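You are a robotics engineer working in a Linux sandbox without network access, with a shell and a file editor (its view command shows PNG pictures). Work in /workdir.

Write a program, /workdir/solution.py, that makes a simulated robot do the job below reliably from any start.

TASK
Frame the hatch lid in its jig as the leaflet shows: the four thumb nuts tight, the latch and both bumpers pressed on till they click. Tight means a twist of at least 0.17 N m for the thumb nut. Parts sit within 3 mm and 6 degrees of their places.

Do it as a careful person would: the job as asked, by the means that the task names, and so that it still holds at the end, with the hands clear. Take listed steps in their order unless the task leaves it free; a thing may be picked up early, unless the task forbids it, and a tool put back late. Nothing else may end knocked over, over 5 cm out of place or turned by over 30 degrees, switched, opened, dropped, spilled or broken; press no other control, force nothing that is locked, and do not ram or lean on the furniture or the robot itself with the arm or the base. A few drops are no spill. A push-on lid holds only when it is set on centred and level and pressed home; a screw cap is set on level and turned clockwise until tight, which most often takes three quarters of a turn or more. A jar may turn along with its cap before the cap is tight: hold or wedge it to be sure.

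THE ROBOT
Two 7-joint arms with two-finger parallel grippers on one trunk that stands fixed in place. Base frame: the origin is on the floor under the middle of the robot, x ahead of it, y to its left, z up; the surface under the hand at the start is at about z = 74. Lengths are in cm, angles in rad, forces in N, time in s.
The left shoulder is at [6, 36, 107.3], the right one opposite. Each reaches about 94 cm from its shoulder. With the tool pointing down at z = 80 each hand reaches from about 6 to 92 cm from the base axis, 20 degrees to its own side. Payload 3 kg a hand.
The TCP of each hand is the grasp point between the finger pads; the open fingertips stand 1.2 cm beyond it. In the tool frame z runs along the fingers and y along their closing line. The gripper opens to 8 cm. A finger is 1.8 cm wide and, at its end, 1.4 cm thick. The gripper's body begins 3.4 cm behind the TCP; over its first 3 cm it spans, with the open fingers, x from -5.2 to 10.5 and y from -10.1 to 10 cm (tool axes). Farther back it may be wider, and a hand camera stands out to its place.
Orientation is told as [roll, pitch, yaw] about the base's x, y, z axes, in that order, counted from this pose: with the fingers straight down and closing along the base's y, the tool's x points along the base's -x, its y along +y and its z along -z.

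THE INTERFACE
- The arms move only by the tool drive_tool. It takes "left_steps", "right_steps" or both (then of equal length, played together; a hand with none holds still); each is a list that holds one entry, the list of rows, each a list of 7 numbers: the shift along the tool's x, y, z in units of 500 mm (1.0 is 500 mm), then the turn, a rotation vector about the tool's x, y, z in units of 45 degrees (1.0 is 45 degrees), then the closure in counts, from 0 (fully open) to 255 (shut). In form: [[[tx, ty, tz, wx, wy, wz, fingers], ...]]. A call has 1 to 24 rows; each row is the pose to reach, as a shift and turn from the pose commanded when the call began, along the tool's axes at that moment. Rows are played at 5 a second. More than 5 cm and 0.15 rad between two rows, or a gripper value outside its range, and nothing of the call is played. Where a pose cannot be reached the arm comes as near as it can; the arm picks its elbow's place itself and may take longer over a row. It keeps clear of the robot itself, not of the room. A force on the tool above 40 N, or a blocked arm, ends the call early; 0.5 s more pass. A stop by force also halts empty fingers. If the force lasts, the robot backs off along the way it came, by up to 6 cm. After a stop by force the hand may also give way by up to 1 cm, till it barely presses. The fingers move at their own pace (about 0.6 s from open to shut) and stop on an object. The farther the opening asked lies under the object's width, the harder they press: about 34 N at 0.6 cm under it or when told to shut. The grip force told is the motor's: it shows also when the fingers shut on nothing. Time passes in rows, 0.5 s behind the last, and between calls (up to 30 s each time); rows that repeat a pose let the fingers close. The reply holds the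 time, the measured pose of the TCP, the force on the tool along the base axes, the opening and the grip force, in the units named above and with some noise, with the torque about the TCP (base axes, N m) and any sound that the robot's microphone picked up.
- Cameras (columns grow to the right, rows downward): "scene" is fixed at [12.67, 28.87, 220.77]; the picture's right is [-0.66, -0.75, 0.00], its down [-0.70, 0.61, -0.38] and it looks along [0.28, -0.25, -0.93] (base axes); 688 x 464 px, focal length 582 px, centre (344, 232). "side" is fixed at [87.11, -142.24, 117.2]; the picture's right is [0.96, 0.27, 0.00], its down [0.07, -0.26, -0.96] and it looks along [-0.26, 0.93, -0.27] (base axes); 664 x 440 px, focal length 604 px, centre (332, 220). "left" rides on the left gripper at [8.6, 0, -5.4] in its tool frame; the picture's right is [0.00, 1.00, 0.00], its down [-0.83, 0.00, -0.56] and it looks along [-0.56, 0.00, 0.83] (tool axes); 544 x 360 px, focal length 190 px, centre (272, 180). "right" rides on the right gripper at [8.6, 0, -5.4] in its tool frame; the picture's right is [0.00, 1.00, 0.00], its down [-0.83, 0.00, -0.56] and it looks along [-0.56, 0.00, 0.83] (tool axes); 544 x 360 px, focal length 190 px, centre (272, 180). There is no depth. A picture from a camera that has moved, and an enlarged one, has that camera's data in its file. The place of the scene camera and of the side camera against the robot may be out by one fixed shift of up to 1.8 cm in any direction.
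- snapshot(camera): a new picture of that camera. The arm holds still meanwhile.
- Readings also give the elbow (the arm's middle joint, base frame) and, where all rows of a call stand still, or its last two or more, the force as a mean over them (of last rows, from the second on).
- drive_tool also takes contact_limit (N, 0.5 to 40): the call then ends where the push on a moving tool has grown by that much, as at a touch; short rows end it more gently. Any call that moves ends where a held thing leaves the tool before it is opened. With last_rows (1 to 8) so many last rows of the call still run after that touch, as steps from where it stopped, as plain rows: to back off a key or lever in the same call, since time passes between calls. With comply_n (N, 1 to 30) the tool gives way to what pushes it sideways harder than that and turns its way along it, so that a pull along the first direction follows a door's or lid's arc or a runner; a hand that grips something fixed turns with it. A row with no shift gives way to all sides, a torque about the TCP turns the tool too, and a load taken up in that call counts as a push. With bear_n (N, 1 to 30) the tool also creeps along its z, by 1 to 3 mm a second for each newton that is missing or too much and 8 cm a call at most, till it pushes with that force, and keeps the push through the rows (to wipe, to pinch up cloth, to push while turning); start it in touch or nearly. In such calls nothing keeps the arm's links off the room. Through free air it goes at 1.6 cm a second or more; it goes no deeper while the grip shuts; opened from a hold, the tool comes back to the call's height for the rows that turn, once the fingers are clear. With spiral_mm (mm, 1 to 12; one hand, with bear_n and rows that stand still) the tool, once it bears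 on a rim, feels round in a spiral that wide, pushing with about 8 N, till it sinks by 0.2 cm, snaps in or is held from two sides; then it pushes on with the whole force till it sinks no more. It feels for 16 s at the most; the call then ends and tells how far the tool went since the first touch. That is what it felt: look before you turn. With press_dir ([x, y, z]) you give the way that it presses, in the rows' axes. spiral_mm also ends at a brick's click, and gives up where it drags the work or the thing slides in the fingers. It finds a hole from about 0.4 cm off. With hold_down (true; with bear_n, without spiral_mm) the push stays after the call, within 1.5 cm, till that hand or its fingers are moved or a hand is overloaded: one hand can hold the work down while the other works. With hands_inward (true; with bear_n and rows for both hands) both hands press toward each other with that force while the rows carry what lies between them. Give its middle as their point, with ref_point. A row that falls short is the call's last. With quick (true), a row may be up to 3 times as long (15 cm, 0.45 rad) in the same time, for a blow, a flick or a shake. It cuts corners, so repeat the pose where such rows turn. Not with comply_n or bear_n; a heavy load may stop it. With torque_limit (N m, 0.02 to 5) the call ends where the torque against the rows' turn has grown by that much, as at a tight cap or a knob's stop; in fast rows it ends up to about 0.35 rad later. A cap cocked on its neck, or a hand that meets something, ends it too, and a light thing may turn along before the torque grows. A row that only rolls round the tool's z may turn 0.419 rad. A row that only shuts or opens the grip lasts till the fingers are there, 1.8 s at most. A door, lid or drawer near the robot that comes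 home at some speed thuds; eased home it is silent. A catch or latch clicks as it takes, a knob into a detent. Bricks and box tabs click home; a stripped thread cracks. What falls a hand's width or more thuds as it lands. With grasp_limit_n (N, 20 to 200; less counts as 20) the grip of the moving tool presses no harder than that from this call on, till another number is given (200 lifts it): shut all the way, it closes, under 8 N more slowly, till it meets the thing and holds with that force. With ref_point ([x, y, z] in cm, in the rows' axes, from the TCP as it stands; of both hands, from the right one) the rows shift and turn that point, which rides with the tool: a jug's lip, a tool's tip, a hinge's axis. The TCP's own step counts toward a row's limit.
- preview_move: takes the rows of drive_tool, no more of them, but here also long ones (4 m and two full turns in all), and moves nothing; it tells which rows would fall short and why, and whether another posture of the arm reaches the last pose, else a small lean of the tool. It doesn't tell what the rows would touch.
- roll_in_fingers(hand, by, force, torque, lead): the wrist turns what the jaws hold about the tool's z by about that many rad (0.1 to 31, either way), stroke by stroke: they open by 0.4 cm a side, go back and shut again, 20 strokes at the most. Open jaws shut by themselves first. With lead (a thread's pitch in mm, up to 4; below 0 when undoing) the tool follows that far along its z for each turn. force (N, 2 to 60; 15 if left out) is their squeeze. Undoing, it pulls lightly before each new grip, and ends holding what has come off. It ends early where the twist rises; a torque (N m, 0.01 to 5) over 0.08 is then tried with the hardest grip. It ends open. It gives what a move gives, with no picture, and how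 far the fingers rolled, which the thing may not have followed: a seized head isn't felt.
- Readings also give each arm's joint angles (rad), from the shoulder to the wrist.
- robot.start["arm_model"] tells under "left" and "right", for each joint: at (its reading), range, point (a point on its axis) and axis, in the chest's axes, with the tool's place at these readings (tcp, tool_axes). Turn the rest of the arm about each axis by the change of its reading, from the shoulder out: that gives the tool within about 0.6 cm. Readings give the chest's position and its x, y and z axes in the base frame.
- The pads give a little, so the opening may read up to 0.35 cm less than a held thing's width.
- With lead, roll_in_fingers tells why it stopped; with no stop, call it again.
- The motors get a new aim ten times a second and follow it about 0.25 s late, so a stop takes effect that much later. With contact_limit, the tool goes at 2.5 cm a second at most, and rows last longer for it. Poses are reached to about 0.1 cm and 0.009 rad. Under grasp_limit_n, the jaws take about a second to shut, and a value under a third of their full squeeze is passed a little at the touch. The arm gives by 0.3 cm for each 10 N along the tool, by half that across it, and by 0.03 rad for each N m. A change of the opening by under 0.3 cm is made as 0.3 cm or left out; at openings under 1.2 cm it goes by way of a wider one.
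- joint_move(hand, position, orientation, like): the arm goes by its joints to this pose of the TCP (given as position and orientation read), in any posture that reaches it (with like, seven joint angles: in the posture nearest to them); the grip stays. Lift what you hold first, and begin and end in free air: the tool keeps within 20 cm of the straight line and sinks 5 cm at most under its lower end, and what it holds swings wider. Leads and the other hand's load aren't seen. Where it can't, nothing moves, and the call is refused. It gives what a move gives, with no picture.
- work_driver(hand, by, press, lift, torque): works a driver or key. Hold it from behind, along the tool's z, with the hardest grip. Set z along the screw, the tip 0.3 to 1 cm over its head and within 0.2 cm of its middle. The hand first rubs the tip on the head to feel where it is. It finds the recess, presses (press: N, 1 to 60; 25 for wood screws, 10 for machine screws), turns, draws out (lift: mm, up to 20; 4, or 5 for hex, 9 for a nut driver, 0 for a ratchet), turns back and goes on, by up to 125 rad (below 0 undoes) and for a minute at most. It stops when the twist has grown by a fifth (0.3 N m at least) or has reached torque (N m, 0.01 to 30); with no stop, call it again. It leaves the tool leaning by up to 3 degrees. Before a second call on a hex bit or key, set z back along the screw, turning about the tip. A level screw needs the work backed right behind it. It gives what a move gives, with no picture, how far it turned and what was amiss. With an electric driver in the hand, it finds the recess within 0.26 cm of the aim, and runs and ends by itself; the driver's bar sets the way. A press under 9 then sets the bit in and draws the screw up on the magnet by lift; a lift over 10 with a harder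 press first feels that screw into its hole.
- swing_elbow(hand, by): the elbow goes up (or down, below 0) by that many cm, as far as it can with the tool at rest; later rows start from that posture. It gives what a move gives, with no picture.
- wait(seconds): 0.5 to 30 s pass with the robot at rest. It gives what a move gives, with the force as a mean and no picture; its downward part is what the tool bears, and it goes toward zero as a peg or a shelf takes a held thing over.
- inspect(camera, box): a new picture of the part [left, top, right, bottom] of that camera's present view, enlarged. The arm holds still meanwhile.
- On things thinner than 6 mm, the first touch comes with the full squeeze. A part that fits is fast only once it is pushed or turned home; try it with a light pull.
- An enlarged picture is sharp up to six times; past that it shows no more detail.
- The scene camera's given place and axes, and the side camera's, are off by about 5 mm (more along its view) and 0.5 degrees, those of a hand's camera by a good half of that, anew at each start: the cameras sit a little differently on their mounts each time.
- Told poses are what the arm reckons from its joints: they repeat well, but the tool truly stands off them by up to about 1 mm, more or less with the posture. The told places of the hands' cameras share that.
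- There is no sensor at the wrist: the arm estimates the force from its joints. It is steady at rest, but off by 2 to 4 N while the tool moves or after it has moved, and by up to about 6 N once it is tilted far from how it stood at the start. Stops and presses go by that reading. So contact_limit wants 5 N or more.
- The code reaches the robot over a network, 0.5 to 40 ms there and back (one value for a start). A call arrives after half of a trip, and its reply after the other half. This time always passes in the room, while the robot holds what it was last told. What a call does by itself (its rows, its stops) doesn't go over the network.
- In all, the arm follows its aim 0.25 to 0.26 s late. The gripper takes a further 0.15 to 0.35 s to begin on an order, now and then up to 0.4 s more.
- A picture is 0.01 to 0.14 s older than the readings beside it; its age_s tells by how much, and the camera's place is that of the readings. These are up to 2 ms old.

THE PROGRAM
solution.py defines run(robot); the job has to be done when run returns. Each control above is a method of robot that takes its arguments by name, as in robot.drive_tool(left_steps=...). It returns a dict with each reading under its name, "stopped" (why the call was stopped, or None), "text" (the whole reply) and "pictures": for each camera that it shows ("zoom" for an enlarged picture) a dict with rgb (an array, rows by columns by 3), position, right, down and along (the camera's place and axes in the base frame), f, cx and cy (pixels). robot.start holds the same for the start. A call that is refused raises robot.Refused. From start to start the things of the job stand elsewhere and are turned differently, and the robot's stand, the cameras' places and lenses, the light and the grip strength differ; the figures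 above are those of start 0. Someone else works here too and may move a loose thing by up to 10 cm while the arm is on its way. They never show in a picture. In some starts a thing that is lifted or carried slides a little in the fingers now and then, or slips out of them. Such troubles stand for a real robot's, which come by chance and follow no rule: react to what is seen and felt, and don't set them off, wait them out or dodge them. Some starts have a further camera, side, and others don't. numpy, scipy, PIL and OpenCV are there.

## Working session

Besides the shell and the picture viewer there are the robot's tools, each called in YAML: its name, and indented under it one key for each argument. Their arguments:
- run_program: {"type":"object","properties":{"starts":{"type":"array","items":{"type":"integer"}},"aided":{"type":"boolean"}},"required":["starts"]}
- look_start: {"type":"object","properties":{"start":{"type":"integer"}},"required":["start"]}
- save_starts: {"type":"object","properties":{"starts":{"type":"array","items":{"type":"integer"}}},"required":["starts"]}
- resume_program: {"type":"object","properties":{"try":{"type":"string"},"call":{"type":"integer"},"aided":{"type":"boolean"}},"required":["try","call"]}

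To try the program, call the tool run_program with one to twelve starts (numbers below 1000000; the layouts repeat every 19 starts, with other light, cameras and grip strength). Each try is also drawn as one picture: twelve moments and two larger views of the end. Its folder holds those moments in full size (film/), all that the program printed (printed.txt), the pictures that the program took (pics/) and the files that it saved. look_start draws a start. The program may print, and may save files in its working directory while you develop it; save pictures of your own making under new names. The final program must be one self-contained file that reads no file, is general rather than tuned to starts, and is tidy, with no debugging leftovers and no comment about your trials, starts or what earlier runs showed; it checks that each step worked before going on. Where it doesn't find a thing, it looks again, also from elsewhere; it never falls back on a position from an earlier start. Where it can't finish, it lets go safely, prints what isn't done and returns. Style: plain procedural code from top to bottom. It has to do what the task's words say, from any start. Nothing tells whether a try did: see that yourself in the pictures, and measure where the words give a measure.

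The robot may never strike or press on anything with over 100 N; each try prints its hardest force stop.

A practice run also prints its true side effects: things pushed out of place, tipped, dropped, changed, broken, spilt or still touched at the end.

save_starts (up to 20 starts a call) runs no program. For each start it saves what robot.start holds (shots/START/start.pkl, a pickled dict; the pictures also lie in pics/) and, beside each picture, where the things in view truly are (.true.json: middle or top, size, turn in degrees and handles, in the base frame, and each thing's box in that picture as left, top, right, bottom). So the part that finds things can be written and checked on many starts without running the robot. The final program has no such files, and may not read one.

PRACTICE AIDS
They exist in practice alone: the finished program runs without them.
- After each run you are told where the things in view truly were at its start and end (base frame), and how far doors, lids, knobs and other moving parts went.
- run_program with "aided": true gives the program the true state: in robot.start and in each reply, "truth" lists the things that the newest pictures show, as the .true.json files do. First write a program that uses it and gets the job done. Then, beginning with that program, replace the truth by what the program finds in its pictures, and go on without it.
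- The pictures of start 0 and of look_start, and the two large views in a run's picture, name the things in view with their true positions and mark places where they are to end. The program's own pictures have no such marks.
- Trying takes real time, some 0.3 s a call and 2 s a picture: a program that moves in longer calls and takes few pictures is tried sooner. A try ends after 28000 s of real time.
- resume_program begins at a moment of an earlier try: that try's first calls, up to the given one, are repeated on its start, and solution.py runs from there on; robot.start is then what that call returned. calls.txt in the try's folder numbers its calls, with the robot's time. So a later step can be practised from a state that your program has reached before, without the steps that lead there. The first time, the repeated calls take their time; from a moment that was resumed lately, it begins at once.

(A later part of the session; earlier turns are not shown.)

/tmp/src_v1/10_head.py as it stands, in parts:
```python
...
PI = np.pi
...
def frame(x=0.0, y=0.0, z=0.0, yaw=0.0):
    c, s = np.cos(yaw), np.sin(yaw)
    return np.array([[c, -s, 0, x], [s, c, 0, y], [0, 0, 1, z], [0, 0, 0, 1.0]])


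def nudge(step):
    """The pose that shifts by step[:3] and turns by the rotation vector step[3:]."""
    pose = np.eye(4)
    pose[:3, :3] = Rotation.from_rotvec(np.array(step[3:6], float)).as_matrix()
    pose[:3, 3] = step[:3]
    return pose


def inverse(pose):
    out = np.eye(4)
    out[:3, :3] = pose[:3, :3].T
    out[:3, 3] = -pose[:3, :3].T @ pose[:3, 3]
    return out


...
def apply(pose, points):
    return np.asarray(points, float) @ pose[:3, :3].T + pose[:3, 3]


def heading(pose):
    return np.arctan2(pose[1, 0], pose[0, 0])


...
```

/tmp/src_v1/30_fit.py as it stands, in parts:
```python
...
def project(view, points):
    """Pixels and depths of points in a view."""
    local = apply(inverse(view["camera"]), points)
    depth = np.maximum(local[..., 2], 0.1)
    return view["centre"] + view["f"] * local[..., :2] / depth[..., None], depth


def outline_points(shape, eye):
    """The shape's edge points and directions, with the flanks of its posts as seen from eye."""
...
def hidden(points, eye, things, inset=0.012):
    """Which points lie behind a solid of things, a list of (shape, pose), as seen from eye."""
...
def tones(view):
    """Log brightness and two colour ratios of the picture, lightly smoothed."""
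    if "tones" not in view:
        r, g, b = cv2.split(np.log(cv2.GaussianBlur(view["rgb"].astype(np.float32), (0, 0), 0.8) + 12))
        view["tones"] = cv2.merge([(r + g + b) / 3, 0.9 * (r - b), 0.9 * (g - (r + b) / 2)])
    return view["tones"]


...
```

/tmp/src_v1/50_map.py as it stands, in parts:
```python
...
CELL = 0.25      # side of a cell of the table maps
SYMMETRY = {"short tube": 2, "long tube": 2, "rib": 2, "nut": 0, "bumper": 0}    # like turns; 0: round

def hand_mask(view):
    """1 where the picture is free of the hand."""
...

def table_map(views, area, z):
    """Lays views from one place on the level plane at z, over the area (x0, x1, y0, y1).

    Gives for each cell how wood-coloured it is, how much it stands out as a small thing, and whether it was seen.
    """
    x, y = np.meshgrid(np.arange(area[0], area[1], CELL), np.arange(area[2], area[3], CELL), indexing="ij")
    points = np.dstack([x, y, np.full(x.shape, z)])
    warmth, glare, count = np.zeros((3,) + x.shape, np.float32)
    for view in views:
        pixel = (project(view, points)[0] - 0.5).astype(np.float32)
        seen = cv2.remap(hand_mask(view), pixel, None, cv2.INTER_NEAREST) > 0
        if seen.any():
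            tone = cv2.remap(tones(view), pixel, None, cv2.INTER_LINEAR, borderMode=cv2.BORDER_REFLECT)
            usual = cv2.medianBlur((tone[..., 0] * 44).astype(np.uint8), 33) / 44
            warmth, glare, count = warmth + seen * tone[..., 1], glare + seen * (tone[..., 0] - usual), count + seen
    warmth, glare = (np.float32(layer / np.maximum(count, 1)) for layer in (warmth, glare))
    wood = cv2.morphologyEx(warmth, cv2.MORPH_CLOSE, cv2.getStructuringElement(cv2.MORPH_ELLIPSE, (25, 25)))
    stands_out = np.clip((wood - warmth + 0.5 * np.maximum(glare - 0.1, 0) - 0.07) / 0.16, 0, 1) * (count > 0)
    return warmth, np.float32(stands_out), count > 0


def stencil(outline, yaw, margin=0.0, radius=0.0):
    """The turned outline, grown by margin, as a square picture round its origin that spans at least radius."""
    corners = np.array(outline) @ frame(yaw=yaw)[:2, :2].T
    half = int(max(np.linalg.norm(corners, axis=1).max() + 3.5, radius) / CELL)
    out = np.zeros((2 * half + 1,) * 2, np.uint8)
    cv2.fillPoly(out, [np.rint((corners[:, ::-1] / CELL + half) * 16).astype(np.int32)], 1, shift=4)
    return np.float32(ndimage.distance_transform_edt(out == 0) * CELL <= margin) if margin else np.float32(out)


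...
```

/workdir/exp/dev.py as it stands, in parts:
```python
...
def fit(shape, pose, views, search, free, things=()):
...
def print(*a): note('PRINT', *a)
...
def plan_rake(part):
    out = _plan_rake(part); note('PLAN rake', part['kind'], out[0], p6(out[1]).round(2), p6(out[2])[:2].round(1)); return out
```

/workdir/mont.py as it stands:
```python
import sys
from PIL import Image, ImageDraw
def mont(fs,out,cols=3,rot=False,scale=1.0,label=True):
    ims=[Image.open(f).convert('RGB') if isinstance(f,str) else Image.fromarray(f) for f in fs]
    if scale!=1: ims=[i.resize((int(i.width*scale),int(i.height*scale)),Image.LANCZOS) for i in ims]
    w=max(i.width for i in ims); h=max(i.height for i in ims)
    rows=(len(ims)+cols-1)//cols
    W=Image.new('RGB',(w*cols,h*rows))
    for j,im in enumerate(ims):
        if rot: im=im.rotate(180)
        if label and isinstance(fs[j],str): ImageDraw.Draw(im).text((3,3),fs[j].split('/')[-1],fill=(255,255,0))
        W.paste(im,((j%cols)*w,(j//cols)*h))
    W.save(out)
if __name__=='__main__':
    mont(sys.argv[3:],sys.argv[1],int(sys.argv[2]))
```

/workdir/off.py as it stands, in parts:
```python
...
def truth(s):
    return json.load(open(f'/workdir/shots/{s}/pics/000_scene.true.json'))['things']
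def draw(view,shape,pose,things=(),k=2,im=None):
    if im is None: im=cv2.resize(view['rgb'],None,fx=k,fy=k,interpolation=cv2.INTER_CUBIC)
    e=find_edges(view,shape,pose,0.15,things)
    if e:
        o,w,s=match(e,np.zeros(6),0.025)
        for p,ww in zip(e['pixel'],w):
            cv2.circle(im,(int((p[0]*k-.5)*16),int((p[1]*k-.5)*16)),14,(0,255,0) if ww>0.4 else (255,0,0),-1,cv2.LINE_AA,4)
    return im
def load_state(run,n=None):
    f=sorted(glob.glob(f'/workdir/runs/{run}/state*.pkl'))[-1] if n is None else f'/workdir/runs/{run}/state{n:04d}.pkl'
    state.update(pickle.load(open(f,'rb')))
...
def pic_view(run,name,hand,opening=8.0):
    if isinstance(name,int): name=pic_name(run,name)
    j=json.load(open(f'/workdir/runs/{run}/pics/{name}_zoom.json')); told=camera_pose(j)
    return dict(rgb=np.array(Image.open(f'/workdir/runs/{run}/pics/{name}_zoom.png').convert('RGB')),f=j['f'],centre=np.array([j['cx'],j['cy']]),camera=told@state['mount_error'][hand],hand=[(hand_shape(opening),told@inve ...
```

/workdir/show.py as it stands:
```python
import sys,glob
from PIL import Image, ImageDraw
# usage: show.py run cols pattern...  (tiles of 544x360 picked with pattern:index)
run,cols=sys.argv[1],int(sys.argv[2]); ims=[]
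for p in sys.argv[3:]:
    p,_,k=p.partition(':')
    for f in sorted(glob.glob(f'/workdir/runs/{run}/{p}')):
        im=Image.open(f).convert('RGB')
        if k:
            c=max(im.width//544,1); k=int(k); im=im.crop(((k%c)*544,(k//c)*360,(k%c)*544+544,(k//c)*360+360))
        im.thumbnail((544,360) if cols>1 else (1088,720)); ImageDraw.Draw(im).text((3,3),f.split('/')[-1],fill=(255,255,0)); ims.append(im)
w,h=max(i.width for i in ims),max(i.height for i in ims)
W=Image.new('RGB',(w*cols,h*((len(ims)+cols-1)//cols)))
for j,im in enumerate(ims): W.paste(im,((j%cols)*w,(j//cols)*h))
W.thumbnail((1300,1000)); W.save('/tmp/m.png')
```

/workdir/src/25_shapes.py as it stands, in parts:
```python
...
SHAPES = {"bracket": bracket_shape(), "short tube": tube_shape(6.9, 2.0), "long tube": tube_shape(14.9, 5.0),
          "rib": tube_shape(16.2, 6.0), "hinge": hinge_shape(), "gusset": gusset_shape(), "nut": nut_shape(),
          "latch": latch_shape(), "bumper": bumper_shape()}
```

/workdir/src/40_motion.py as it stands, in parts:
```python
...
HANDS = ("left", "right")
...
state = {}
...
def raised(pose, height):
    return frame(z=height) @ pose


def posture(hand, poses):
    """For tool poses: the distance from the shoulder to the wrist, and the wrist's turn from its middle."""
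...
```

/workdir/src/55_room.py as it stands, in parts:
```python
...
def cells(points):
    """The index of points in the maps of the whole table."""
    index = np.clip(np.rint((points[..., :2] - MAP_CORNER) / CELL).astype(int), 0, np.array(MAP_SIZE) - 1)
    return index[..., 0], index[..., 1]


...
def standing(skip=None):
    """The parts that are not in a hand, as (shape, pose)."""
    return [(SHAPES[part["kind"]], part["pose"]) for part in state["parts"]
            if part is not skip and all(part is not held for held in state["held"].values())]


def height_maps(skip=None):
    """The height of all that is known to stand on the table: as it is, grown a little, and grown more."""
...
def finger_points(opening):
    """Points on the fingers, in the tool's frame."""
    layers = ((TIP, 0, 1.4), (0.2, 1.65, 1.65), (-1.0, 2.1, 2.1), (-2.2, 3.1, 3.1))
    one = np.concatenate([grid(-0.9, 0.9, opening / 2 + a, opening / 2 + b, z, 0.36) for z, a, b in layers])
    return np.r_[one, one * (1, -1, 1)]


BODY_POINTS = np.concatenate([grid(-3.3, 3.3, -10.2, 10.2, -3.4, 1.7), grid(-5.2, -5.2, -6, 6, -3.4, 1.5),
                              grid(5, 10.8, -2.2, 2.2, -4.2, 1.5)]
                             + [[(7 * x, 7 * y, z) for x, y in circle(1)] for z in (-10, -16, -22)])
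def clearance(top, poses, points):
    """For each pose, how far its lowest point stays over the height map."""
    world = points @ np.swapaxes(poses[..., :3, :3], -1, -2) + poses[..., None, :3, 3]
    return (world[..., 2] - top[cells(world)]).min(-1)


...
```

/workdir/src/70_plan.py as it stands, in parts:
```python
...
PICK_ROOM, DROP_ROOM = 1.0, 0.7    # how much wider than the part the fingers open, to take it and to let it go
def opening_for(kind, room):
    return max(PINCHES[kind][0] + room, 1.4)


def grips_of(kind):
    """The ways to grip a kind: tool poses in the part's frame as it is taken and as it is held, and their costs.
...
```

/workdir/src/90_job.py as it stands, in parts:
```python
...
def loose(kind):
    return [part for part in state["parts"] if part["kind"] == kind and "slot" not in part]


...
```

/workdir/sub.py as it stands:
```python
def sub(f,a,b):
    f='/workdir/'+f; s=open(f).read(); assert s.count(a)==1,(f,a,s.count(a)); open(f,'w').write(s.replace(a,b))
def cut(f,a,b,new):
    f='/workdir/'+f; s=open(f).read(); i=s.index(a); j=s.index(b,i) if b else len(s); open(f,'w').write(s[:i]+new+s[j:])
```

```bash
cd /workdir
cat > t_a.py <<'E'
from off import *
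load_state('017_start24')
print(state['lid'][:3,3].round(1), state['leaflet'][:3,3].round(1), heading(state['leaflet']))
for p in state['parts']:
    if 'slot' not in p: print(p['kind'], p['pose'][:2,3].round(1), round(heading(p['pose']),2), round(p['share'],2))
m=height_maps()[0]
im=np.uint8(np.clip((m-state['table'])*60,0,255)); im=cv2.cvtColor(im,cv2.COLOR_GRAY2BGR); im[state['bare']&(m<state['table']+.05)]=(40,80,120)
cv2.imwrite('/tmp/m.png',im[::-1,::-1])
part=loose('rib')[0]; taken,held,costs=grips_of('rib'); maps=height_maps(part)
for h in HANDS:
    P=part['pose']@taken; s,t=posture(h,P)
    f=clearance(maps[0],P,finger_points(opening_for('rib',PICK_ROOM))); b=clearance(maps[2],P,BODY_POINTS)
    ok=(f>.05)&(b>.4); print(h,ok.sum(), np.sort(s[ok])[:8].round(1), s.min())
E
python3 t_a.py; ls runs/017_start24/film | head -20
```

```text
[66.  0. 75.] [88.4 -0.2 73.9] 0.025000000000179566
hinge [46.9 -0.5] 0.04 0.77
gusset [72.6 29.7] 1.02 0.86
gusset [51.6 23.2] 3.0 0.86
rib [83.  -7.9] 1.29 0.81
latch [ 61.7 -40.5] -0.64 0.85
nut [ 62.  -26.3] 0.0 0.67
bumper [ 67.6 -32.2] 0.0 0.94
rib [ 88.  -12.7] 1.58 0.52
bumper [ 50.9 -36.4] -0.0 0.89
nut [ 52.5 -46.6] -0.0 0.6
nut [ 79.3 -30.1] -0.0 0.57
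nut [52.  2.] -0.0 0.5
left 0 [] 74.60518168195004
right 0 [] 63.621067689909
00_0s.png
01_19s.png
02_37s.png
03_71s.png
04_91s.png
05_109s.png
06_129s.png
07_154s.png
08_182s.png
09_228s.png
10_268s.png
11_314s.png
```

View /tmp/m.png

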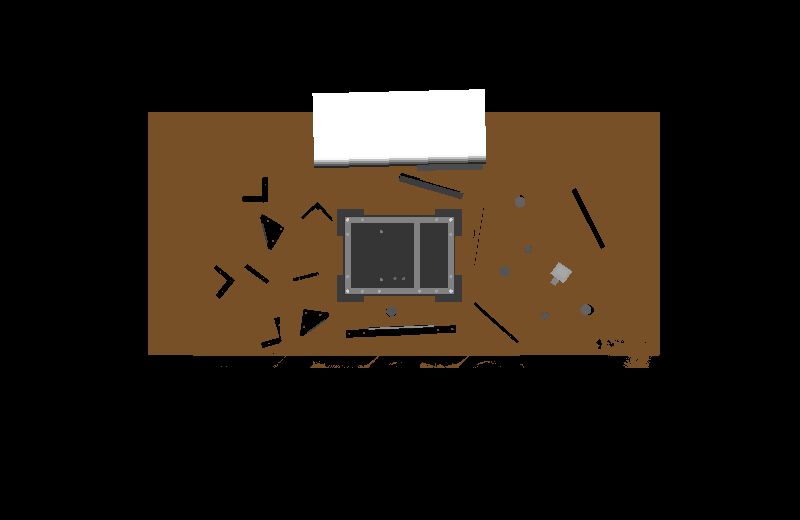

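```bash
cd /workdir; grep -n "PLAN hinge" runs/017_start40/log.txt | cut -c1-200; awk '/PLAN hinge/{f=1} f' runs/017_start40/log.txt | cut -c1-170 | head -22; cat >> t_a.py <<'E'
state['parts']=[p for p in state['parts'] if not (p['kind']=='rib' and p['share']<.55 and 'slot' not in p)]
h,a,b=plan_rake(part); print(h,a[:3,3].round(1),b[:3,3].round(1))
E
python3 t_a.py | tail -1
```

```text
134:[381 362s] PLAN hinge left [48.7, 1.1, 3.1] grip [1.05, 0.0, 2.2, -3.14, 0.0, -1.57] to [50.1, 32.3, 0.0] False
140:[397 378s] PLAN hinge left [50.1, 32.4, 0.0] grip [1.05, 0.37, 2.47, 3.14, 0.42, 1.57] to [79.8, 4.9, -0.0] True
[381 362s] PLAN hinge left [48.7, 1.1, 3.1] grip [1.05, 0.0, 2.2, -3.14, 0.0, -1.57] to [50.1, 32.3, 0.0] False
[385 366s] fit f0385_79_see_loose d [0.024, 0.08, -0.01, -0.0, 0.0, -0.0] q 0.8 238 2
[385 366s] fit f0385_80_see_loose d [-0.122, -0.073, -0.015, 0.0, 0.0, 0.001] q 0.44 213 2
[392 369s] fit f0392_81_see_held d [0.011, 0.009, 0.017, -0.002, 0.003, 0.001] q 0.88 128 3
[395 377s]  move set_down l err [-0.041, -0.013, -0.018, -0.001, 0.001, -0.002] F [-0.1, 0.5, 0.6] w 0.13 
[397 378s] checkpoint hinge
[397 378s] PLAN hinge left [50.1, 32.4, 0.0] grip [1.05, 0.37, 2.47, 3.14, 0.42, 1.57] to [79.8, 4.9, -0.0] True
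[403 383s] fit f0403_82_see_loose d [-0.039, -0.118, 0.01, 0.0, 0.0, -0.002] q 0.86 349 4
[403 383s] fit f0403_83_see_loose d [0.127, 0.14, 0.001, 0.0, -0.0, 0.007] q 0.47 372 4
[408 386s] fit f0408_84_see_held d [-0.147, 0.044, -0.258, -0.0, -0.044, 0.005] q 0.53 17 1
[408 386s] fit f0408_85_see_held d [0.127, -0.005, -0.6, -0.0, -0.167, 0.0] q 0.47 22 1
[410 391s] fit f0410_86_see_held d [0.0, 0.018, -0.251, -0.001, -0.037, -0.004] q 0.87 34 1
[412 392s] fit f0412_87_see_lid d [0.083, 0.055, 0.043, -0.001, -0.001, 0.004] q 0.72 1014 2
[414 394s]  settle 0.039 2
[415 397s]  move thread_on l err [-0.04, -0.002, -0.169, 0.0, -0.007, -0.004] F [0.3, -0.5, 1.9] w 0.15 
[419 404s] fit f0419_88_see_lid d [0.135, 0.07, 0.075, 0.001, -0.0, 0.004] q 0.61 1932 2
[420 404s] fit f0420_89_see_seated d [-0.118, 0.145, 0.767, 0.036, 0.015, 0.007] q 0.5 550 3
[420 404s] PRINT the hinge is not seated
[421 405s]  move do_step l err [-0.018, -0.04, 0.07, 0.002, 0.0, -0.0] F [1.2, -1.2, -1.0] w 1.44 
[421 405s] checkpoint lost
[421 405s] LOST hinge [79.86, 5.18, 76.84, 0.04, 0.01, 0.01]
[441 415s] Traceback (most recent call last):
right 0 [] 63.621067689909Traceback (most recent call last):
  File "/workdir/t_a.py", line 15, in <module>
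    h,a,b=plan_rake(part); print(h,a[:3,3].round(1),b[:3,3].round(1))
          ~~~~~~~~~^^^^^^
  File "/workdir/src/70_plan.py", line 132, in plan_rake
    raise Trouble(f"no way was found to get at a {kind}")
off.Trouble: no way was found to get at a rib
```

```bash
cd /workdir; python3 show.py 017_start40 2 'f0408_84*' 'f0410_86*' 'f0392_81*' 'f0420_89*'
```

```text
(no output)
```

View /tmp/m.png

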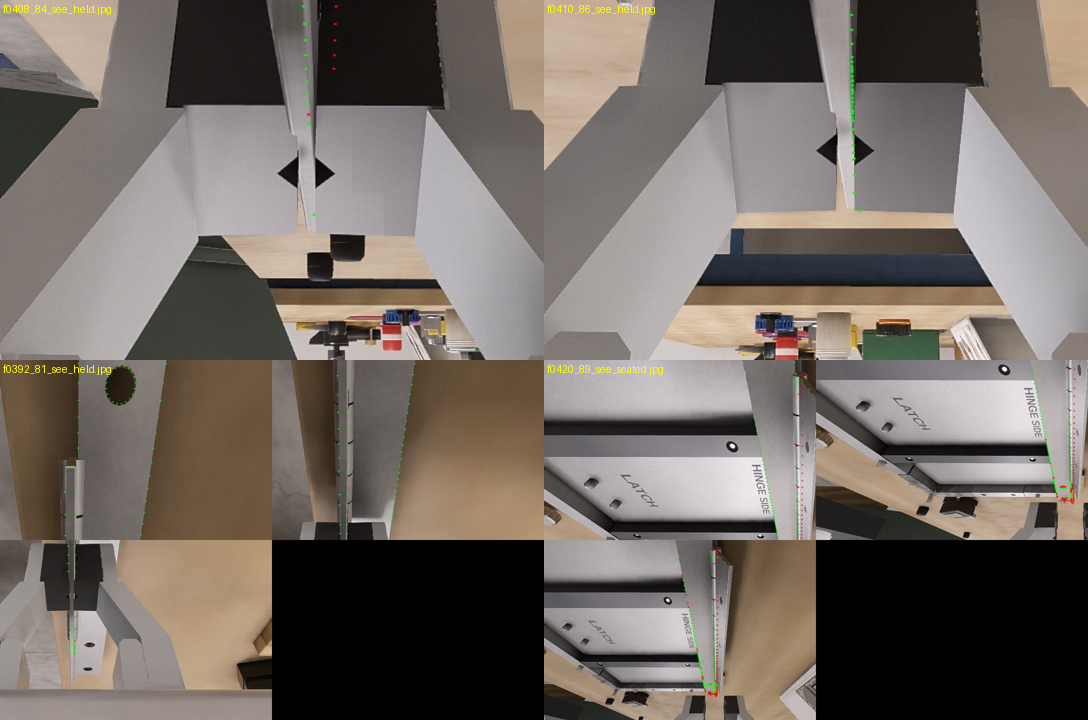

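```bash
cd /workdir
cat > src/65_hunt.py <<'E'


# ------------------------------------------------------------------ finding a part that has gone astray

RANGE = 12       # how far from its last place a part is looked for
LAYER = 0.4      # height of a layer of the room that is searched
WAYS = 8         # directions of edges that are told apart
TIPPED = {"nut": (1.0, PI / 2, PI), "bumper": (PI / 2, PI), "short tube": (PI / 2,), "long tube": (PI / 2,), "rib": (PI / 2,)}


def edge_room(sights, middle, half, top):
    """For each layer over the table, direction and cell round the middle: how well the sights agree on an edge there."""
    fine, plane = CELL / 3, state["table"] + 2
    ticks, room = np.arange(-half, half + 1) * CELL, 0
    heights = state["table"] + np.arange(20) * LAYER
    for views in sights:
        eye, corner = views[0]["camera"][:3, 3], middle - ticks[-1] - 3
        tone, seen = laid_flat(views, np.ravel([corner, 2 * middle - corner], "F"), plane, fine)
        along_x, along_y = (ndimage.sobel(tone, axis, mode="nearest") / 32 for axis in (0, 1))
        likely = []
        for turn in np.arange(WAYS) * PI / WAYS:
            c, s = np.cos(turn), np.sin(turn)
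            step = np.linalg.norm(c * along_y - s * along_x, axis=2) - np.linalg.norm(c * along_x + s * along_y, axis=2)
            step = np.maximum(step, 0) ** 2
            step = np.where(ndimage.minimum_filter(seen, 5), step / (step + 0.025 ** 2), 0.2)
            likely.append(cv2.GaussianBlur(cv2.dilate(np.float32(step), np.ones((5, 5))), (0, 0), 1.5))
        spread = ((eye[2] - plane) / (eye[2] - heights))[:, None]
        i, j = (np.rint((eye[k] + (middle[k] + ticks - eye[k]) * spread - corner[k]) / fine).astype(int).clip(0, seen.shape[k] - 1)
                for k in (0, 1))
        room = room + np.sqrt(np.array(likely))[:, i[:, :, None], j[:, None]] / len(sights)
    under = top[cells(np.dstack(np.meshgrid(middle[0] + ticks, middle[1] + ticks, indexing="ij")))]
    return np.float32(room ** 2 * (heights[:, None, None] > under + 0.1))


def attitudes(kind):
    """The turns in which a part may have come to lie."""
    size = np.ptp(SHAPES[kind]["face"], axis=0)
    yaws = np.arange(0, 2 * PI / (SYMMETRY.get(kind) or 1), min(0.7 / size.max(), 0.25))
    rolls, pitches = (np.linspace(-1, 1, 2 * int(min(side / 2.5, 4)) + 1, endpoint=side > 2.5) * min(0.45, 3 / side) * (side > 2.5)
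                      for side in size[::-1])
    for tipped, roll, pitch in itertools.product((0, *TIPPED.get(kind, ())), rolls, pitches):
        lying = nudge((0, 0, 0, 0, pitch, 0)) @ nudge((0, 0, 0, tipped + roll, 0, 0))
        yield lying, yaws[:1] if SYMMETRY.get(kind) == 0 and tipped in (0, PI) else yaws


def likely_poses(kind, sights, middle, top):
    """The poses round the middle at which the kind's edges, as seen from above, are found best."""
    shape, reach = SHAPES[kind], int(RANGE / CELL)
    corners = np.concatenate(shape["corners"])
    margin = int(np.linalg.norm(corners, axis=1).max() / CELL) + 2
    room, guesses = edge_room(sights, middle, reach + margin, top), []
    for lying, yaws in attitudes(kind):
        lying = raised(lying, -apply(lying, corners)[:, 2].min())
        points, along = outline_points(shape, apply(inverse(lying), (0, 0, 100)))
        points, along = apply(lying, points), along @ lying[:3, :3].T
        keep = np.flatnonzero(~hidden(points, np.array([0, 0, 100]), [(shape, lying)]) & (np.abs(along[:, 2]) < 0.7))
        keep = keep[::1 + len(keep) // 60]
        layers = np.rint(points[keep, 2] / LAYER).astype(int).clip(0, 11)
        for yaw in yaws:
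            ways = np.rint((np.arctan2(along[keep, 1], along[keep, 0]) + yaw) / PI * WAYS).astype(int) % WAYS
            places = np.rint(apply(frame(yaw=yaw), points[keep])[:, :2] / CELL).astype(int) + margin
            score = sum(room[way, k:k + 9, i:i + 2 * reach:2, j:j + 2 * reach:2] for way, k, (i, j) in zip(ways, layers, places))
            k, i, j = np.unravel_index(score.argmax(), score.shape)
            pose = frame(*middle + (2 * np.array([i, j]) - reach) * CELL, state["table"] + k * LAYER, yaw) @ lying
            guesses.append((score[k, i, j] / len(keep), pose))
    kept = []
    for _, pose in sorted(guesses, key=lambda guess: -guess[0])[:300]:
        if len(kept) < 10 and all(np.abs(apply(pose, corners) - apply(other, corners)).max() > 1.2 for other in kept):
            kept.append(pose)
    return kept


def fit_lying(kind, pose, views, things):
    """Fits a part near the pose with all its freedom."""
    turns = 0.6 / np.maximum(np.ptp(SHAPES[kind]["face"], axis=0)[[1, 0, 0]], 3) * (1, 1, bool(SYMMETRY.get(kind, 1)))
    pose = fit(SHAPES[kind], pose, views, (0.35, 0.35, 0.35, 0, 0, turns[2]), (1, 1, 1, *turns), things)[0]
    return fit(SHAPES[kind], pose, views, (0.15, 0, 0.15, turns[0] / 2, turns[1], 0), (1, 1, 1, *turns), things)
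E
python3 - <<'E'
import sys; sys.path.insert(0,'/workdir')
from sub import *
cut('/workdir/src/50_map.py','def table_map(','def stencil(','''def laid_flat(views, area, z, cell):
    """Lays views from one place on the level plane at z, over the area (x0, x1, y0, y1).

    Gives for each cell its three tones and how much brighter it is than its surroundings, and whether it was seen.
    """
    x, y = np.meshgrid(np.arange(area[0], area[1], cell), np.arange(area[2], area[3], cell), indexing="ij")
    points = np.dstack([x, y, np.full(x.shape, z)])
    total, count = np.zeros(x.shape + (4,), np.float32), np.zeros(x.shape, np.float32)
    for view in views:
        pixel = (project(view, points)[0] - 0.5).astype(np.float32)
        seen = cv2.remap(hand_mask(view), pixel, None, cv2.INTER_NEAREST) > 0
        if seen.any():
            tone = cv2.remap(tones(view), pixel, None, cv2.INTER_LINEAR, borderMode=cv2.BORDER_REFLECT)
            usual = cv2.medianBlur((tone[..., 0] * 44).astype(np.uint8), 33) / 44
            total += seen[..., None] * np.dstack([tone, tone[..., 0] - usual])
            count += seen
    return total / np.maximum(count, 1)[..., None], count > 0


def table_map(views, area, z):
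    """For each cell of the area: how wood-coloured it is, how much it stands out as a small thing, and whether it was seen."""
    tone, seen = laid_flat(views, area, z, CELL)
    warmth, glare = tone[..., 1].copy(), tone[..., 3]
    wood = cv2.morphologyEx(warmth, cv2.MORPH_CLOSE, cv2.getStructuringElement(cv2.MORPH_ELLIPSE, (25, 25)))
    stands_out = np.clip((wood - warmth + 0.5 * np.maximum(glare - 0.1, 0) - 0.07) / 0.16, 0, 1) * seen
    return warmth, np.float32(stands_out), seen


''')
sub('/workdir/src/65_hunt.py','''        along_x, along_y = (ndimage.sobel(tone, axis, mode="nearest") / 32 for axis in (0, 1))''','''        along_x, along_y = np.gradient(tone[..., :3], axis=(0, 1))''')
E
cat sub.py; grep -n "def stencil" src/50_map.py
cat > t_hunt.py <<'E'
from off import *
def p6(P): return np.r_[P[:3, 3], Rotation.from_matrix(P[:3, :3]).as_euler('xyz')].round(2).tolist()
ims=[]
for f in (sys.argv[1:] or sorted(glob.glob('runs/017*/lost*.pkl'))):
    run=f.split('/')[1]; n=int(f[-8:-4]); part,sights=pickle.load(open(f,'rb'))
    st=[s for s in sorted(glob.glob(f'runs/{run}/state*.pkl')) if int(s[-8:-4])<=n][-1]; state.update(pickle.load(open(st,'rb')))
    me=min(state['parts'],key=lambda p:np.abs(p['pose']-part['pose']).max())
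    if not sights: print(f,'no sights'); continue
    t=time.time(); kind=part['kind']
    G=likely_poses(kind,sights,part['pose'][:2,3],height_maps(me)[0]); t1=time.time()
    views=sum(sights,[]); R=[fit_lying(kind,g,views,standing(me)) for g in G]
    k=int(np.argmax([r[1] for r in R]))
    print(run,n,kind,len(views),f'{t1-t:.0f}+{time.time()-t1:.0f}s',k,p6(R[k][0]),[round(r[1],2) for r in R])
    for vs in sights[:3]:
        c=[np.linalg.norm(project(v,R[k][0][:3,3])[0]-(272,180)) for v in vs]
        ims.append(cv2.resize(draw(vs[int(np.argmin(c))],SHAPES[kind],R[k][0],standing(me),k=1),(272,180),interpolation=cv2.INTER_AREA))
ims+=[ims[0]*0]*(-len(ims)%6)
Image.fromarray(np.vstack([np.hstack(ims[i:i+6]) for i in range(0,len(ims),6)])).save('/tmp/m.png')
E
python3 t_hunt.py
```

```text
def sub(f,a,b):
    f='/workdir/'+f; s=open(f).read(); assert s.count(a)==1,(f,a,s.count(a)); open(f,'w').write(s.replace(a,b))
def cut(f,a,b,new):
    f='/workdir/'+f; s=open(f).read(); i=s.index(a); j=s.index(b,i) if b else len(s); open(f,'w').write(s[:i]+new+s[j:])
39:def stencil(outline, yaw, margin=0.0, radius=0.0):Traceback (most recent call last):
  File "<stdin>", line 3, in <module>
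  File "/workdir/sub.py", line 4, in cut
    f='/workdir/'+f; s=open(f).read(); i=s.index(a); j=s.index(b,i) if b else len(s); open(f,'w').write(s[:i]+new+s[j:])
                       ~~~~^^^
FileNotFoundError: [Errno 2] No such file or directory: '/workdir//workdir/src/50_map.py'
Traceback (most recent call last):
  File "/workdir/t_hunt.py", line 10, in <module>
    G=likely_poses(kind,sights,part['pose'][:2,3],height_maps(me)[0]); t1=time.time()
  File "/workdir/src/65_hunt.py", line 51, in likely_poses
    room, guesses = edge_room(sights, middle, reach + margin, top), []
                    ~~~~~~~~~^^^^^^^^^^^^^^^^^^^^^^^^^^^^^^^^^^^^^
  File "/workdir/src/65_hunt.py", line 18, in edge_room
    tone, seen = laid_flat(views, np.ravel([corner, 2 * middle - corner], "F"), plane, fine)
                 ^^^^^^^^^
NameError: name 'laid_flat' is not defined. Did you mean: 'fit_flat'?
```

```bash
cd /workdir; python3 - <<'E'
from sub import *
cut('src/50_map.py','def table_map(','def stencil(','''def laid_flat(views, area, z, cell):
    """Lays views from one place on the level plane at z, over the area (x0, x1, y0, y1).

    Gives for each cell its three tones and how much brighter it is than its surroundings, and whether it was seen.
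    """
    x, y = np.meshgrid(np.arange(area[0], area[1], cell), np.arange(area[2], area[3], cell), indexing="ij")
    points = np.dstack([x, y, np.full(x.shape, z)])
    total, count = np.zeros(x.shape + (4,), np.float32), np.zeros(x.shape, np.float32)
    for view in views:
        pixel = (project(view, points)[0] - 0.5).astype(np.float32)
        seen = cv2.remap(hand_mask(view), pixel, None, cv2.INTER_NEAREST) > 0
        if seen.any():
            tone = cv2.remap(tones(view), pixel, None, cv2.INTER_LINEAR, borderMode=cv2.BORDER_REFLECT)
            usual = cv2.medianBlur((tone[..., 0] * 44).astype(np.uint8), 33) / 44
            total += seen[..., None] * np.dstack([tone, tone[..., 0] - usual])
            count += seen
    return total / np.maximum(count, 1)[..., None], count > 0


def table_map(views, area, z):
    """For each cell of the area: how wood-coloured it is, how much it stands out as a small thing, and whether it was seen."""
    tone, seen = laid_flat(views, area, z, CELL)
    warmth, glare = tone[..., 1].copy(), tone[..., 3]
    wood = cv2.morphologyEx(warmth, cv2.MORPH_CLOSE, cv2.getStructuringElement(cv2.MORPH_ELLIPSE, (25, 25)))
    stands_out = np.clip((wood - warmth + 0.5 * np.maximum(glare - 0.1, 0) - 0.07) / 0.16, 0, 1) * seen
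    return warmth, np.float32(stands_out), seen


''')
sub('src/65_hunt.py','''        along_x, along_y = (ndimage.sobel(tone, axis, mode="nearest") / 32 for axis in (0, 1))''','''        along_x, along_y = np.gradient(tone[..., :3], axis=(0, 1))''')
E
python3 t_hunt.py
```

```text
017_start19 229 long tube 12 2+2s 1 [73.35, -22.15, 74.64, 1.52, -0.0, 0.15] [0.63, 0.63, 0.23, 0.19, 0.31, 0.18, 0.2, 0.31, 0.3, 0.19]
017_start19 261 long tube 12 2+3s 0 [66.96, -55.7, 74.71, 1.6, 0.0, 2.65] [0.71, 0.66, 0.6, 0.22, 0.33, 0.36, 0.44, 0.16, 0.26, 0.23]
017_start19 308 long tube 10 2+2s 1 [70.03, -4.97, 74.88, -0.03, 0.0, 1.57] [0.6, 0.66, 0.43, 0.61, 0.3, 0.17, 0.25, 0.57, 0.29, 0.65]
017_start19 388 long tube 10 2+2s 2 [69.97, -4.94, 74.91, 0.0, -0.0, 1.57] [0.71, 0.73, 0.76, 0.5, 0.37, 0.57, 0.31, 0.35, 0.18, 0.56]
017_start27 456 nut 12 0+2s 0 [71.31, -38.99, 74.0, -0.01, 0.01, -0.0] [0.63, 0.27, 0.27, 0.28, 0.26, 0.21, 0.22, 0.25, 0.26, 0.27]
017_start27 559 nut 12 0+1s 2 [40.57, -24.84, 74.34, 0.86, -0.18, 1.27] [0.38, 0.28, 0.44, 0.29, 0.22, 0.23, 0.24, 0.16, 0.25, 0.29]
017_start28 238 short tube 12 1+1s 1 [57.42, 40.93, 74.67, 1.57, -0.0, 0.36] [0.78, 0.81, 0.37, 0.35, 0.79, 0.34, 0.44, 0.43, 0.36, 0.22]
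017_start28 344 rib 10 2+2s 0 [71.34, -8.81, 75.6, 1.45, -0.17, 2.19] [0.72, 0.71, 0.71, 0.67, 0.48, 0.45, 0.5, 0.4, 0.21, 0.17]
017_start40 349 rib 10 2+2s 1 [85.6, -19.14, 73.87, -0.0, -0.01, 1.73] [0.57, 0.59, 0.38, 0.45, 0.3, 0.4, 0.3, 0.18, 0.26, 0.4]
017_start40 436 hinge 12 4+4s 7 [79.83, 5.11, 76.84, 0.05, 0.28, 0.02] [0.43, 0.56, 0.53, 0.41, 0.36, 0.29, 0.26, 0.59, 0.35, 0.41]
017_start42 263 long tube 10 2+2s 5 [63.38, 2.99, 74.86, -0.0, 0.0, 1.56] [0.37, 0.38, 0.28, 0.3, 0.78, 0.84, 0.36, 0.52, 0.3, 0.23]
```

View /tmp/m.png

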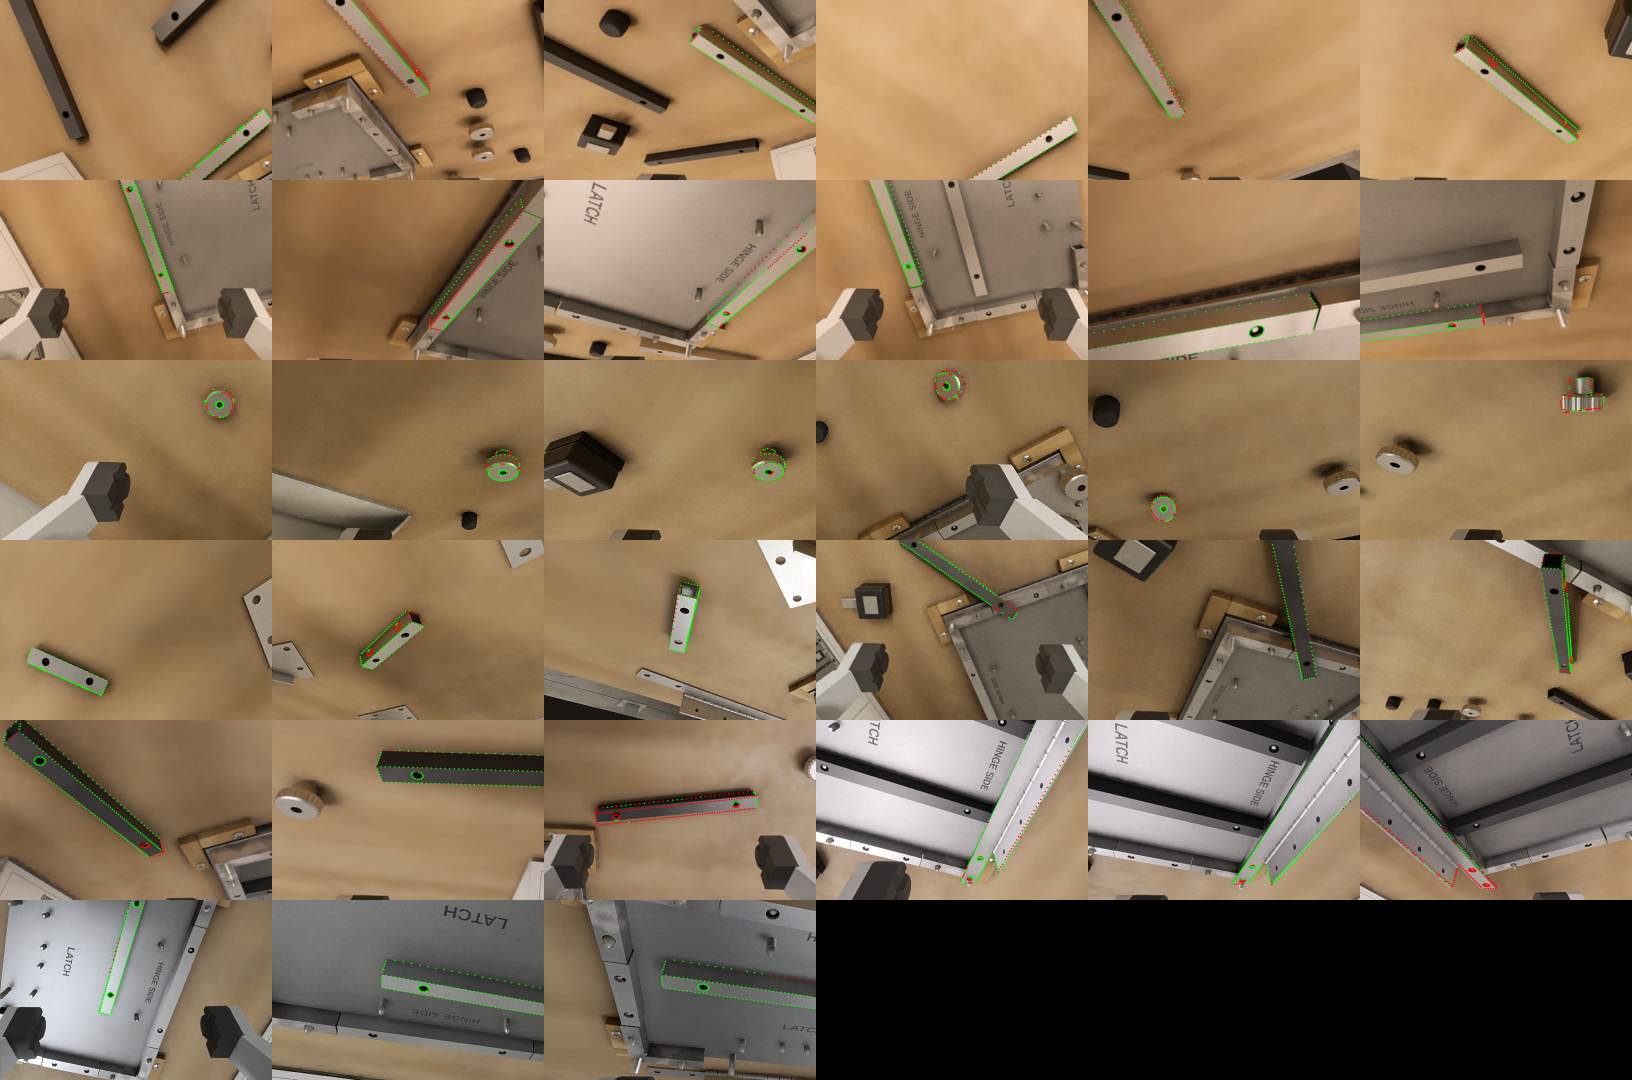

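```bash
cd /workdir; awk '/^\[539 /{f=1} f' runs/017_start27/log.txt | cut -c1-170 | head -12; python3 - <<'E'
from off import *
load_state('017_start27',85)
for p in state['parts']:
    if p['kind'] in('nut','bumper'): print(p['kind'],p['pose'][:2,3].round(1),round(p['share'],2))
for s in (8,27):
    try:
        for t in truth(s):
            if 'nut' in t['name']: print(s,{k:v for k,v in t.items() if k in('middle','turn','size')})
    except Exception as e: print(s,e)
E
python3 show.py 017_start27 2 'f0543*' 'film/0[09]_*' 'film/11_*'
```

```text
[539 740s] fit f0539_100_see_seated d [0.067, 0.026, -0.006, -0.005, 0.004, -0.0] q 0.83 236 3
[539 740s] checkpoint nut
[539 740s] PLAN nut right [47.6, -27.6, 0.0] grip [0.0, 0.0, 1.85, 3.14, 0.0, -0.39] to [54.9, -12.9, -0.4] True
[540 743s] CALL drive_tool {} None {'hardest press of base, trunk or arm so far': '35 N'} t 561.8 [45.33, -23.05, 80.9] F [0.6, 0.0, 0.6] w 3.42
[541 744s] CALL drive_tool {} None {'hardest press of base, trunk or arm so far': '35 N'} t 564.1 [47.61, -27.6, 80.3] F [-0.3, 1.5, 0.1] w 3.42
[542 744s] fit f0542_101_see_loose d [-0.017, -0.354, 0.001, 0.0, 0.0, -0.0] q 0.05 90 1
[542 744s] PRINT the nut is not where it was
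[543 745s] CALL drive_tool {} None {'hardest press of base, trunk or arm so far': '35 N'} t 564.8 [47.61, -27.65, 83.28] F [-0.4, 0.6, -0.2] w 3.42
[543 745s]  move do_step r err [0.019, 0.046, 0.02, 0.002, 0.0, 0.006] F [-0.4, 0.6, -0.2] w 3.42 
[543 745s] checkpoint lost
[543 745s] LOST nut [47.63, -27.57, 73.95, -0.0, 0.0, 0.0]
[544 746s] CALL drive_tool {} None {'hardest press of base, trunk or arm so far': '35 N'} t 568.5 [47.73, -27.48, 87.24] F [-0.2, 0.2, -0.5] w 7.99
bumper [ 53.6 -27.9] 0.72
bumper [ 66.7 -29. ] 0.7
nut [ 71.4 -39. ] 0.56
nut [ 47.6 -27.6] 0.53
nut [ 37.2 -50.9] 0.51
nut [ 37.7 -39.9] 0.51
8 {'size': [2.4, 2.4, 1.8]}
8 {'size': [2.4, 2.4, 1.8]}
27 [Errno 2] No such file or directory: '/workdir/shots/27/pics/000_scene.true.json'
```

View /tmp/m.png

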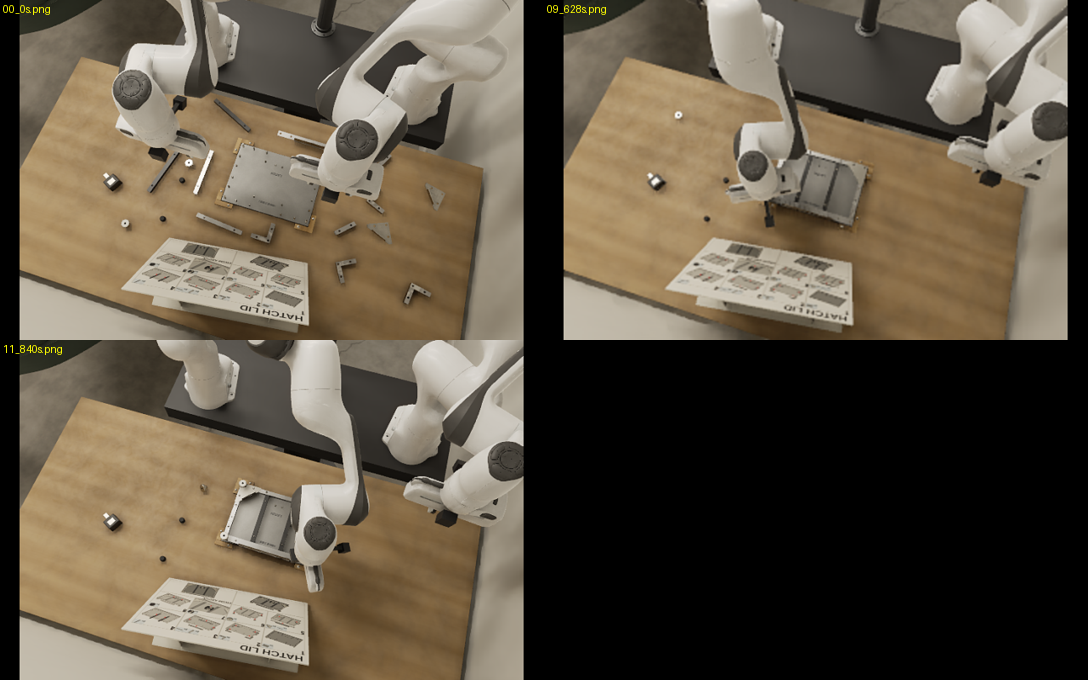

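```bash
cd /workdir; grep "PLAN" runs/017_start27/log.txt | cut -c1-150 | sed -n '5,16p'; python3 - <<'E'
from off import *
load_state('017_start27',85)
run='017_start27'
calls=[(int(l.split()[0]),'left' if 'left' in l else 'right') for l in open(f'runs/{run}/calls.txt') if 'inspect' in l]
ims=[]; last=-9
from PIL import ImageDraw
for c,h in calls:
    if c<85 or c>543: continue
    v=pic_view(run,c,h); px,d=project(v,np.array([47.6,-27.6,75.0]))
    if (px>25).all() and (px<(520,335)).all() and 3<d<40 and c-last>2:
        last=c; r=int(v['f']/d*5); im=Image.fromarray(v['rgb']).crop((int(px[0])-r,int(px[1])-r,int(px[0])+r,int(px[1])+r)).resize((160,160)); ImageDraw.Draw(im).text((3,3),f'{c}{h[0]}',fill=(255,255,0)); ims.append(np.array(im))
ims=ims[:32]; ims+=[ims[0]*0]*(-len(ims)%8)
Image.fromarray(np.vstack([np.hstack(ims[i:i+8]) for i in range(0,len(ims),8)])).save('/tmp/m.png')
E
```

```text
[181 206s] PLAN short tube left [53.2, 24.7, 2.3] grip [0.0, 0.0, 1.5, 3.14, 0.0, -0.0] to [46.1, 12.9, 3.1] True
[201 222s] PLAN short tube left [28.9, 31.3, 2.6] grip [-0.37, 0.0, 1.77, 3.14, -0.42, -0.0] to [46.0, -12.9, -0.0] True
[227 244s] PLAN long tube right [48.9, -22.2, 3.1] grip [0.0, 0.0, 1.5, 3.14, 0.0, 3.14] to [54.9, -0.0, 1.6] True
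[256 273s] PLAN long tube right [63.1, -12.0, 1.5] grip [-4.13, 0.12, 1.76, -3.01, 0.14, -3.12] to [45.3, -0.0, 1.6] False
[268 286s] PLAN long tube right [45.3, -0.1, 1.6] grip [0.0, 0.0, 1.5, 3.14, 0.0, 3.14] to [37.1, 0.0, 1.6] True
[294 304s] PLAN rib right [52.1, -34.5, 2.9] grip [0.0, 0.0, 1.5, 3.14, 0.0, -0.0] to [46.0, -4.5, -0.0] True
[323 326s] PLAN rib right [27.3, -20.2, 1.1] grip [0.25, 0.0, 1.7, 3.14, -0.28, 3.14] to [46.0, 4.5, -0.0] True
[354 346s] PLAN hinge left [28.9, 10.1, -0.0] grip [1.05, 0.0, 2.2, 3.14, 0.0, 1.57] to [54.9, -0.0, -0.0] True
[385 370s] PLAN gusset left [48.4, 36.6, -1.2] grip [2.93, 2.93, 1.65, 3.14, 0.0, 2.36] to [37.2, 12.9, -1.6] True
[410 389s] PLAN gusset left [33.6, 51.5, -1.8] grip [2.93, 2.93, 1.65, 3.14, 0.0, -0.79] to [37.1, -12.9, -0.0] True
[437 413s] PLAN nut right [71.4, -39.0, -0.0] grip [0.0, 0.0, 1.85, -3.14, 0.0, -2.36] to [37.1, -12.9, -0.0] True
[461 431s] PLAN nut right [71.3, -39.0, -0.0] grip [0.0, 0.0, 1.85, 3.14, 0.0, 2.36] to [37.1, -12.9, 1.6] True
```

View /tmp/m.png

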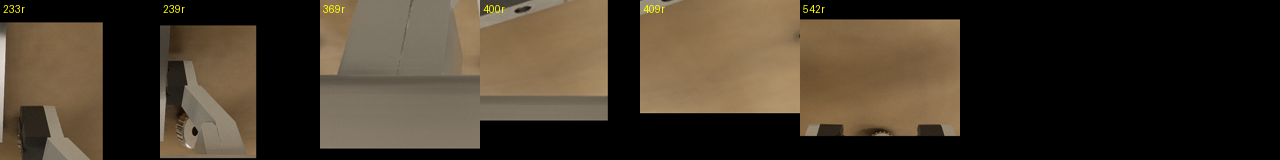

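```bash
cd /workdir; ls runs/017_start27/film | tr '\n' ' '; sed -n '227p;240,242p;256p;294p;298,308p;323p' runs/017_start27/calls.txt | cut -c1-100; python3 - <<'E'
from PIL import Image, ImageDraw
import glob
fs=sorted(glob.glob('runs/017_start27/film/*.png'))[2:10]
W=Image.new('RGB',(4*300,2*260))
for k,f in enumerate(fs):
    im=Image.open(f).convert('RGB'); s=im.width/504
    im=im.crop([int(x*s) for x in (110,90,260,220)]).resize((300,260),Image.BICUBIC); ImageDraw.Draw(im).text((3,3),f.split('/')[-1],fill=(255,255,0)); W.paste(im,(k%4*300,k//4*260))
W.save('/tmp/m.png')
E
```

```text
00_0s.png 01_38s.png 02_65s.png 03_111s.png 04_151s.png 05_213s.png 06_266s.png 07_367s.png 08_452s.png 09_628s.png 10_747s.png 11_840s.png 227 231.1 s inspect
240 252.7 s drive_tool
241 252.7 s inspect
242 252.7 s inspect
256 260.3 s inspect
294 289.1 s inspect
298 293.9 s drive_tool
299 295.8 s drive_tool
300 296.9 s drive_tool
301 297.9 s drive_tool
302 297.9 s inspect
303 297.9 s inspect
304 297.9 s inspect
305 303.2 s drive_tool
306 306.1 s drive_tool
307 306.1 s inspect
308 306.2 s inspect
323 313.4 s inspect
```

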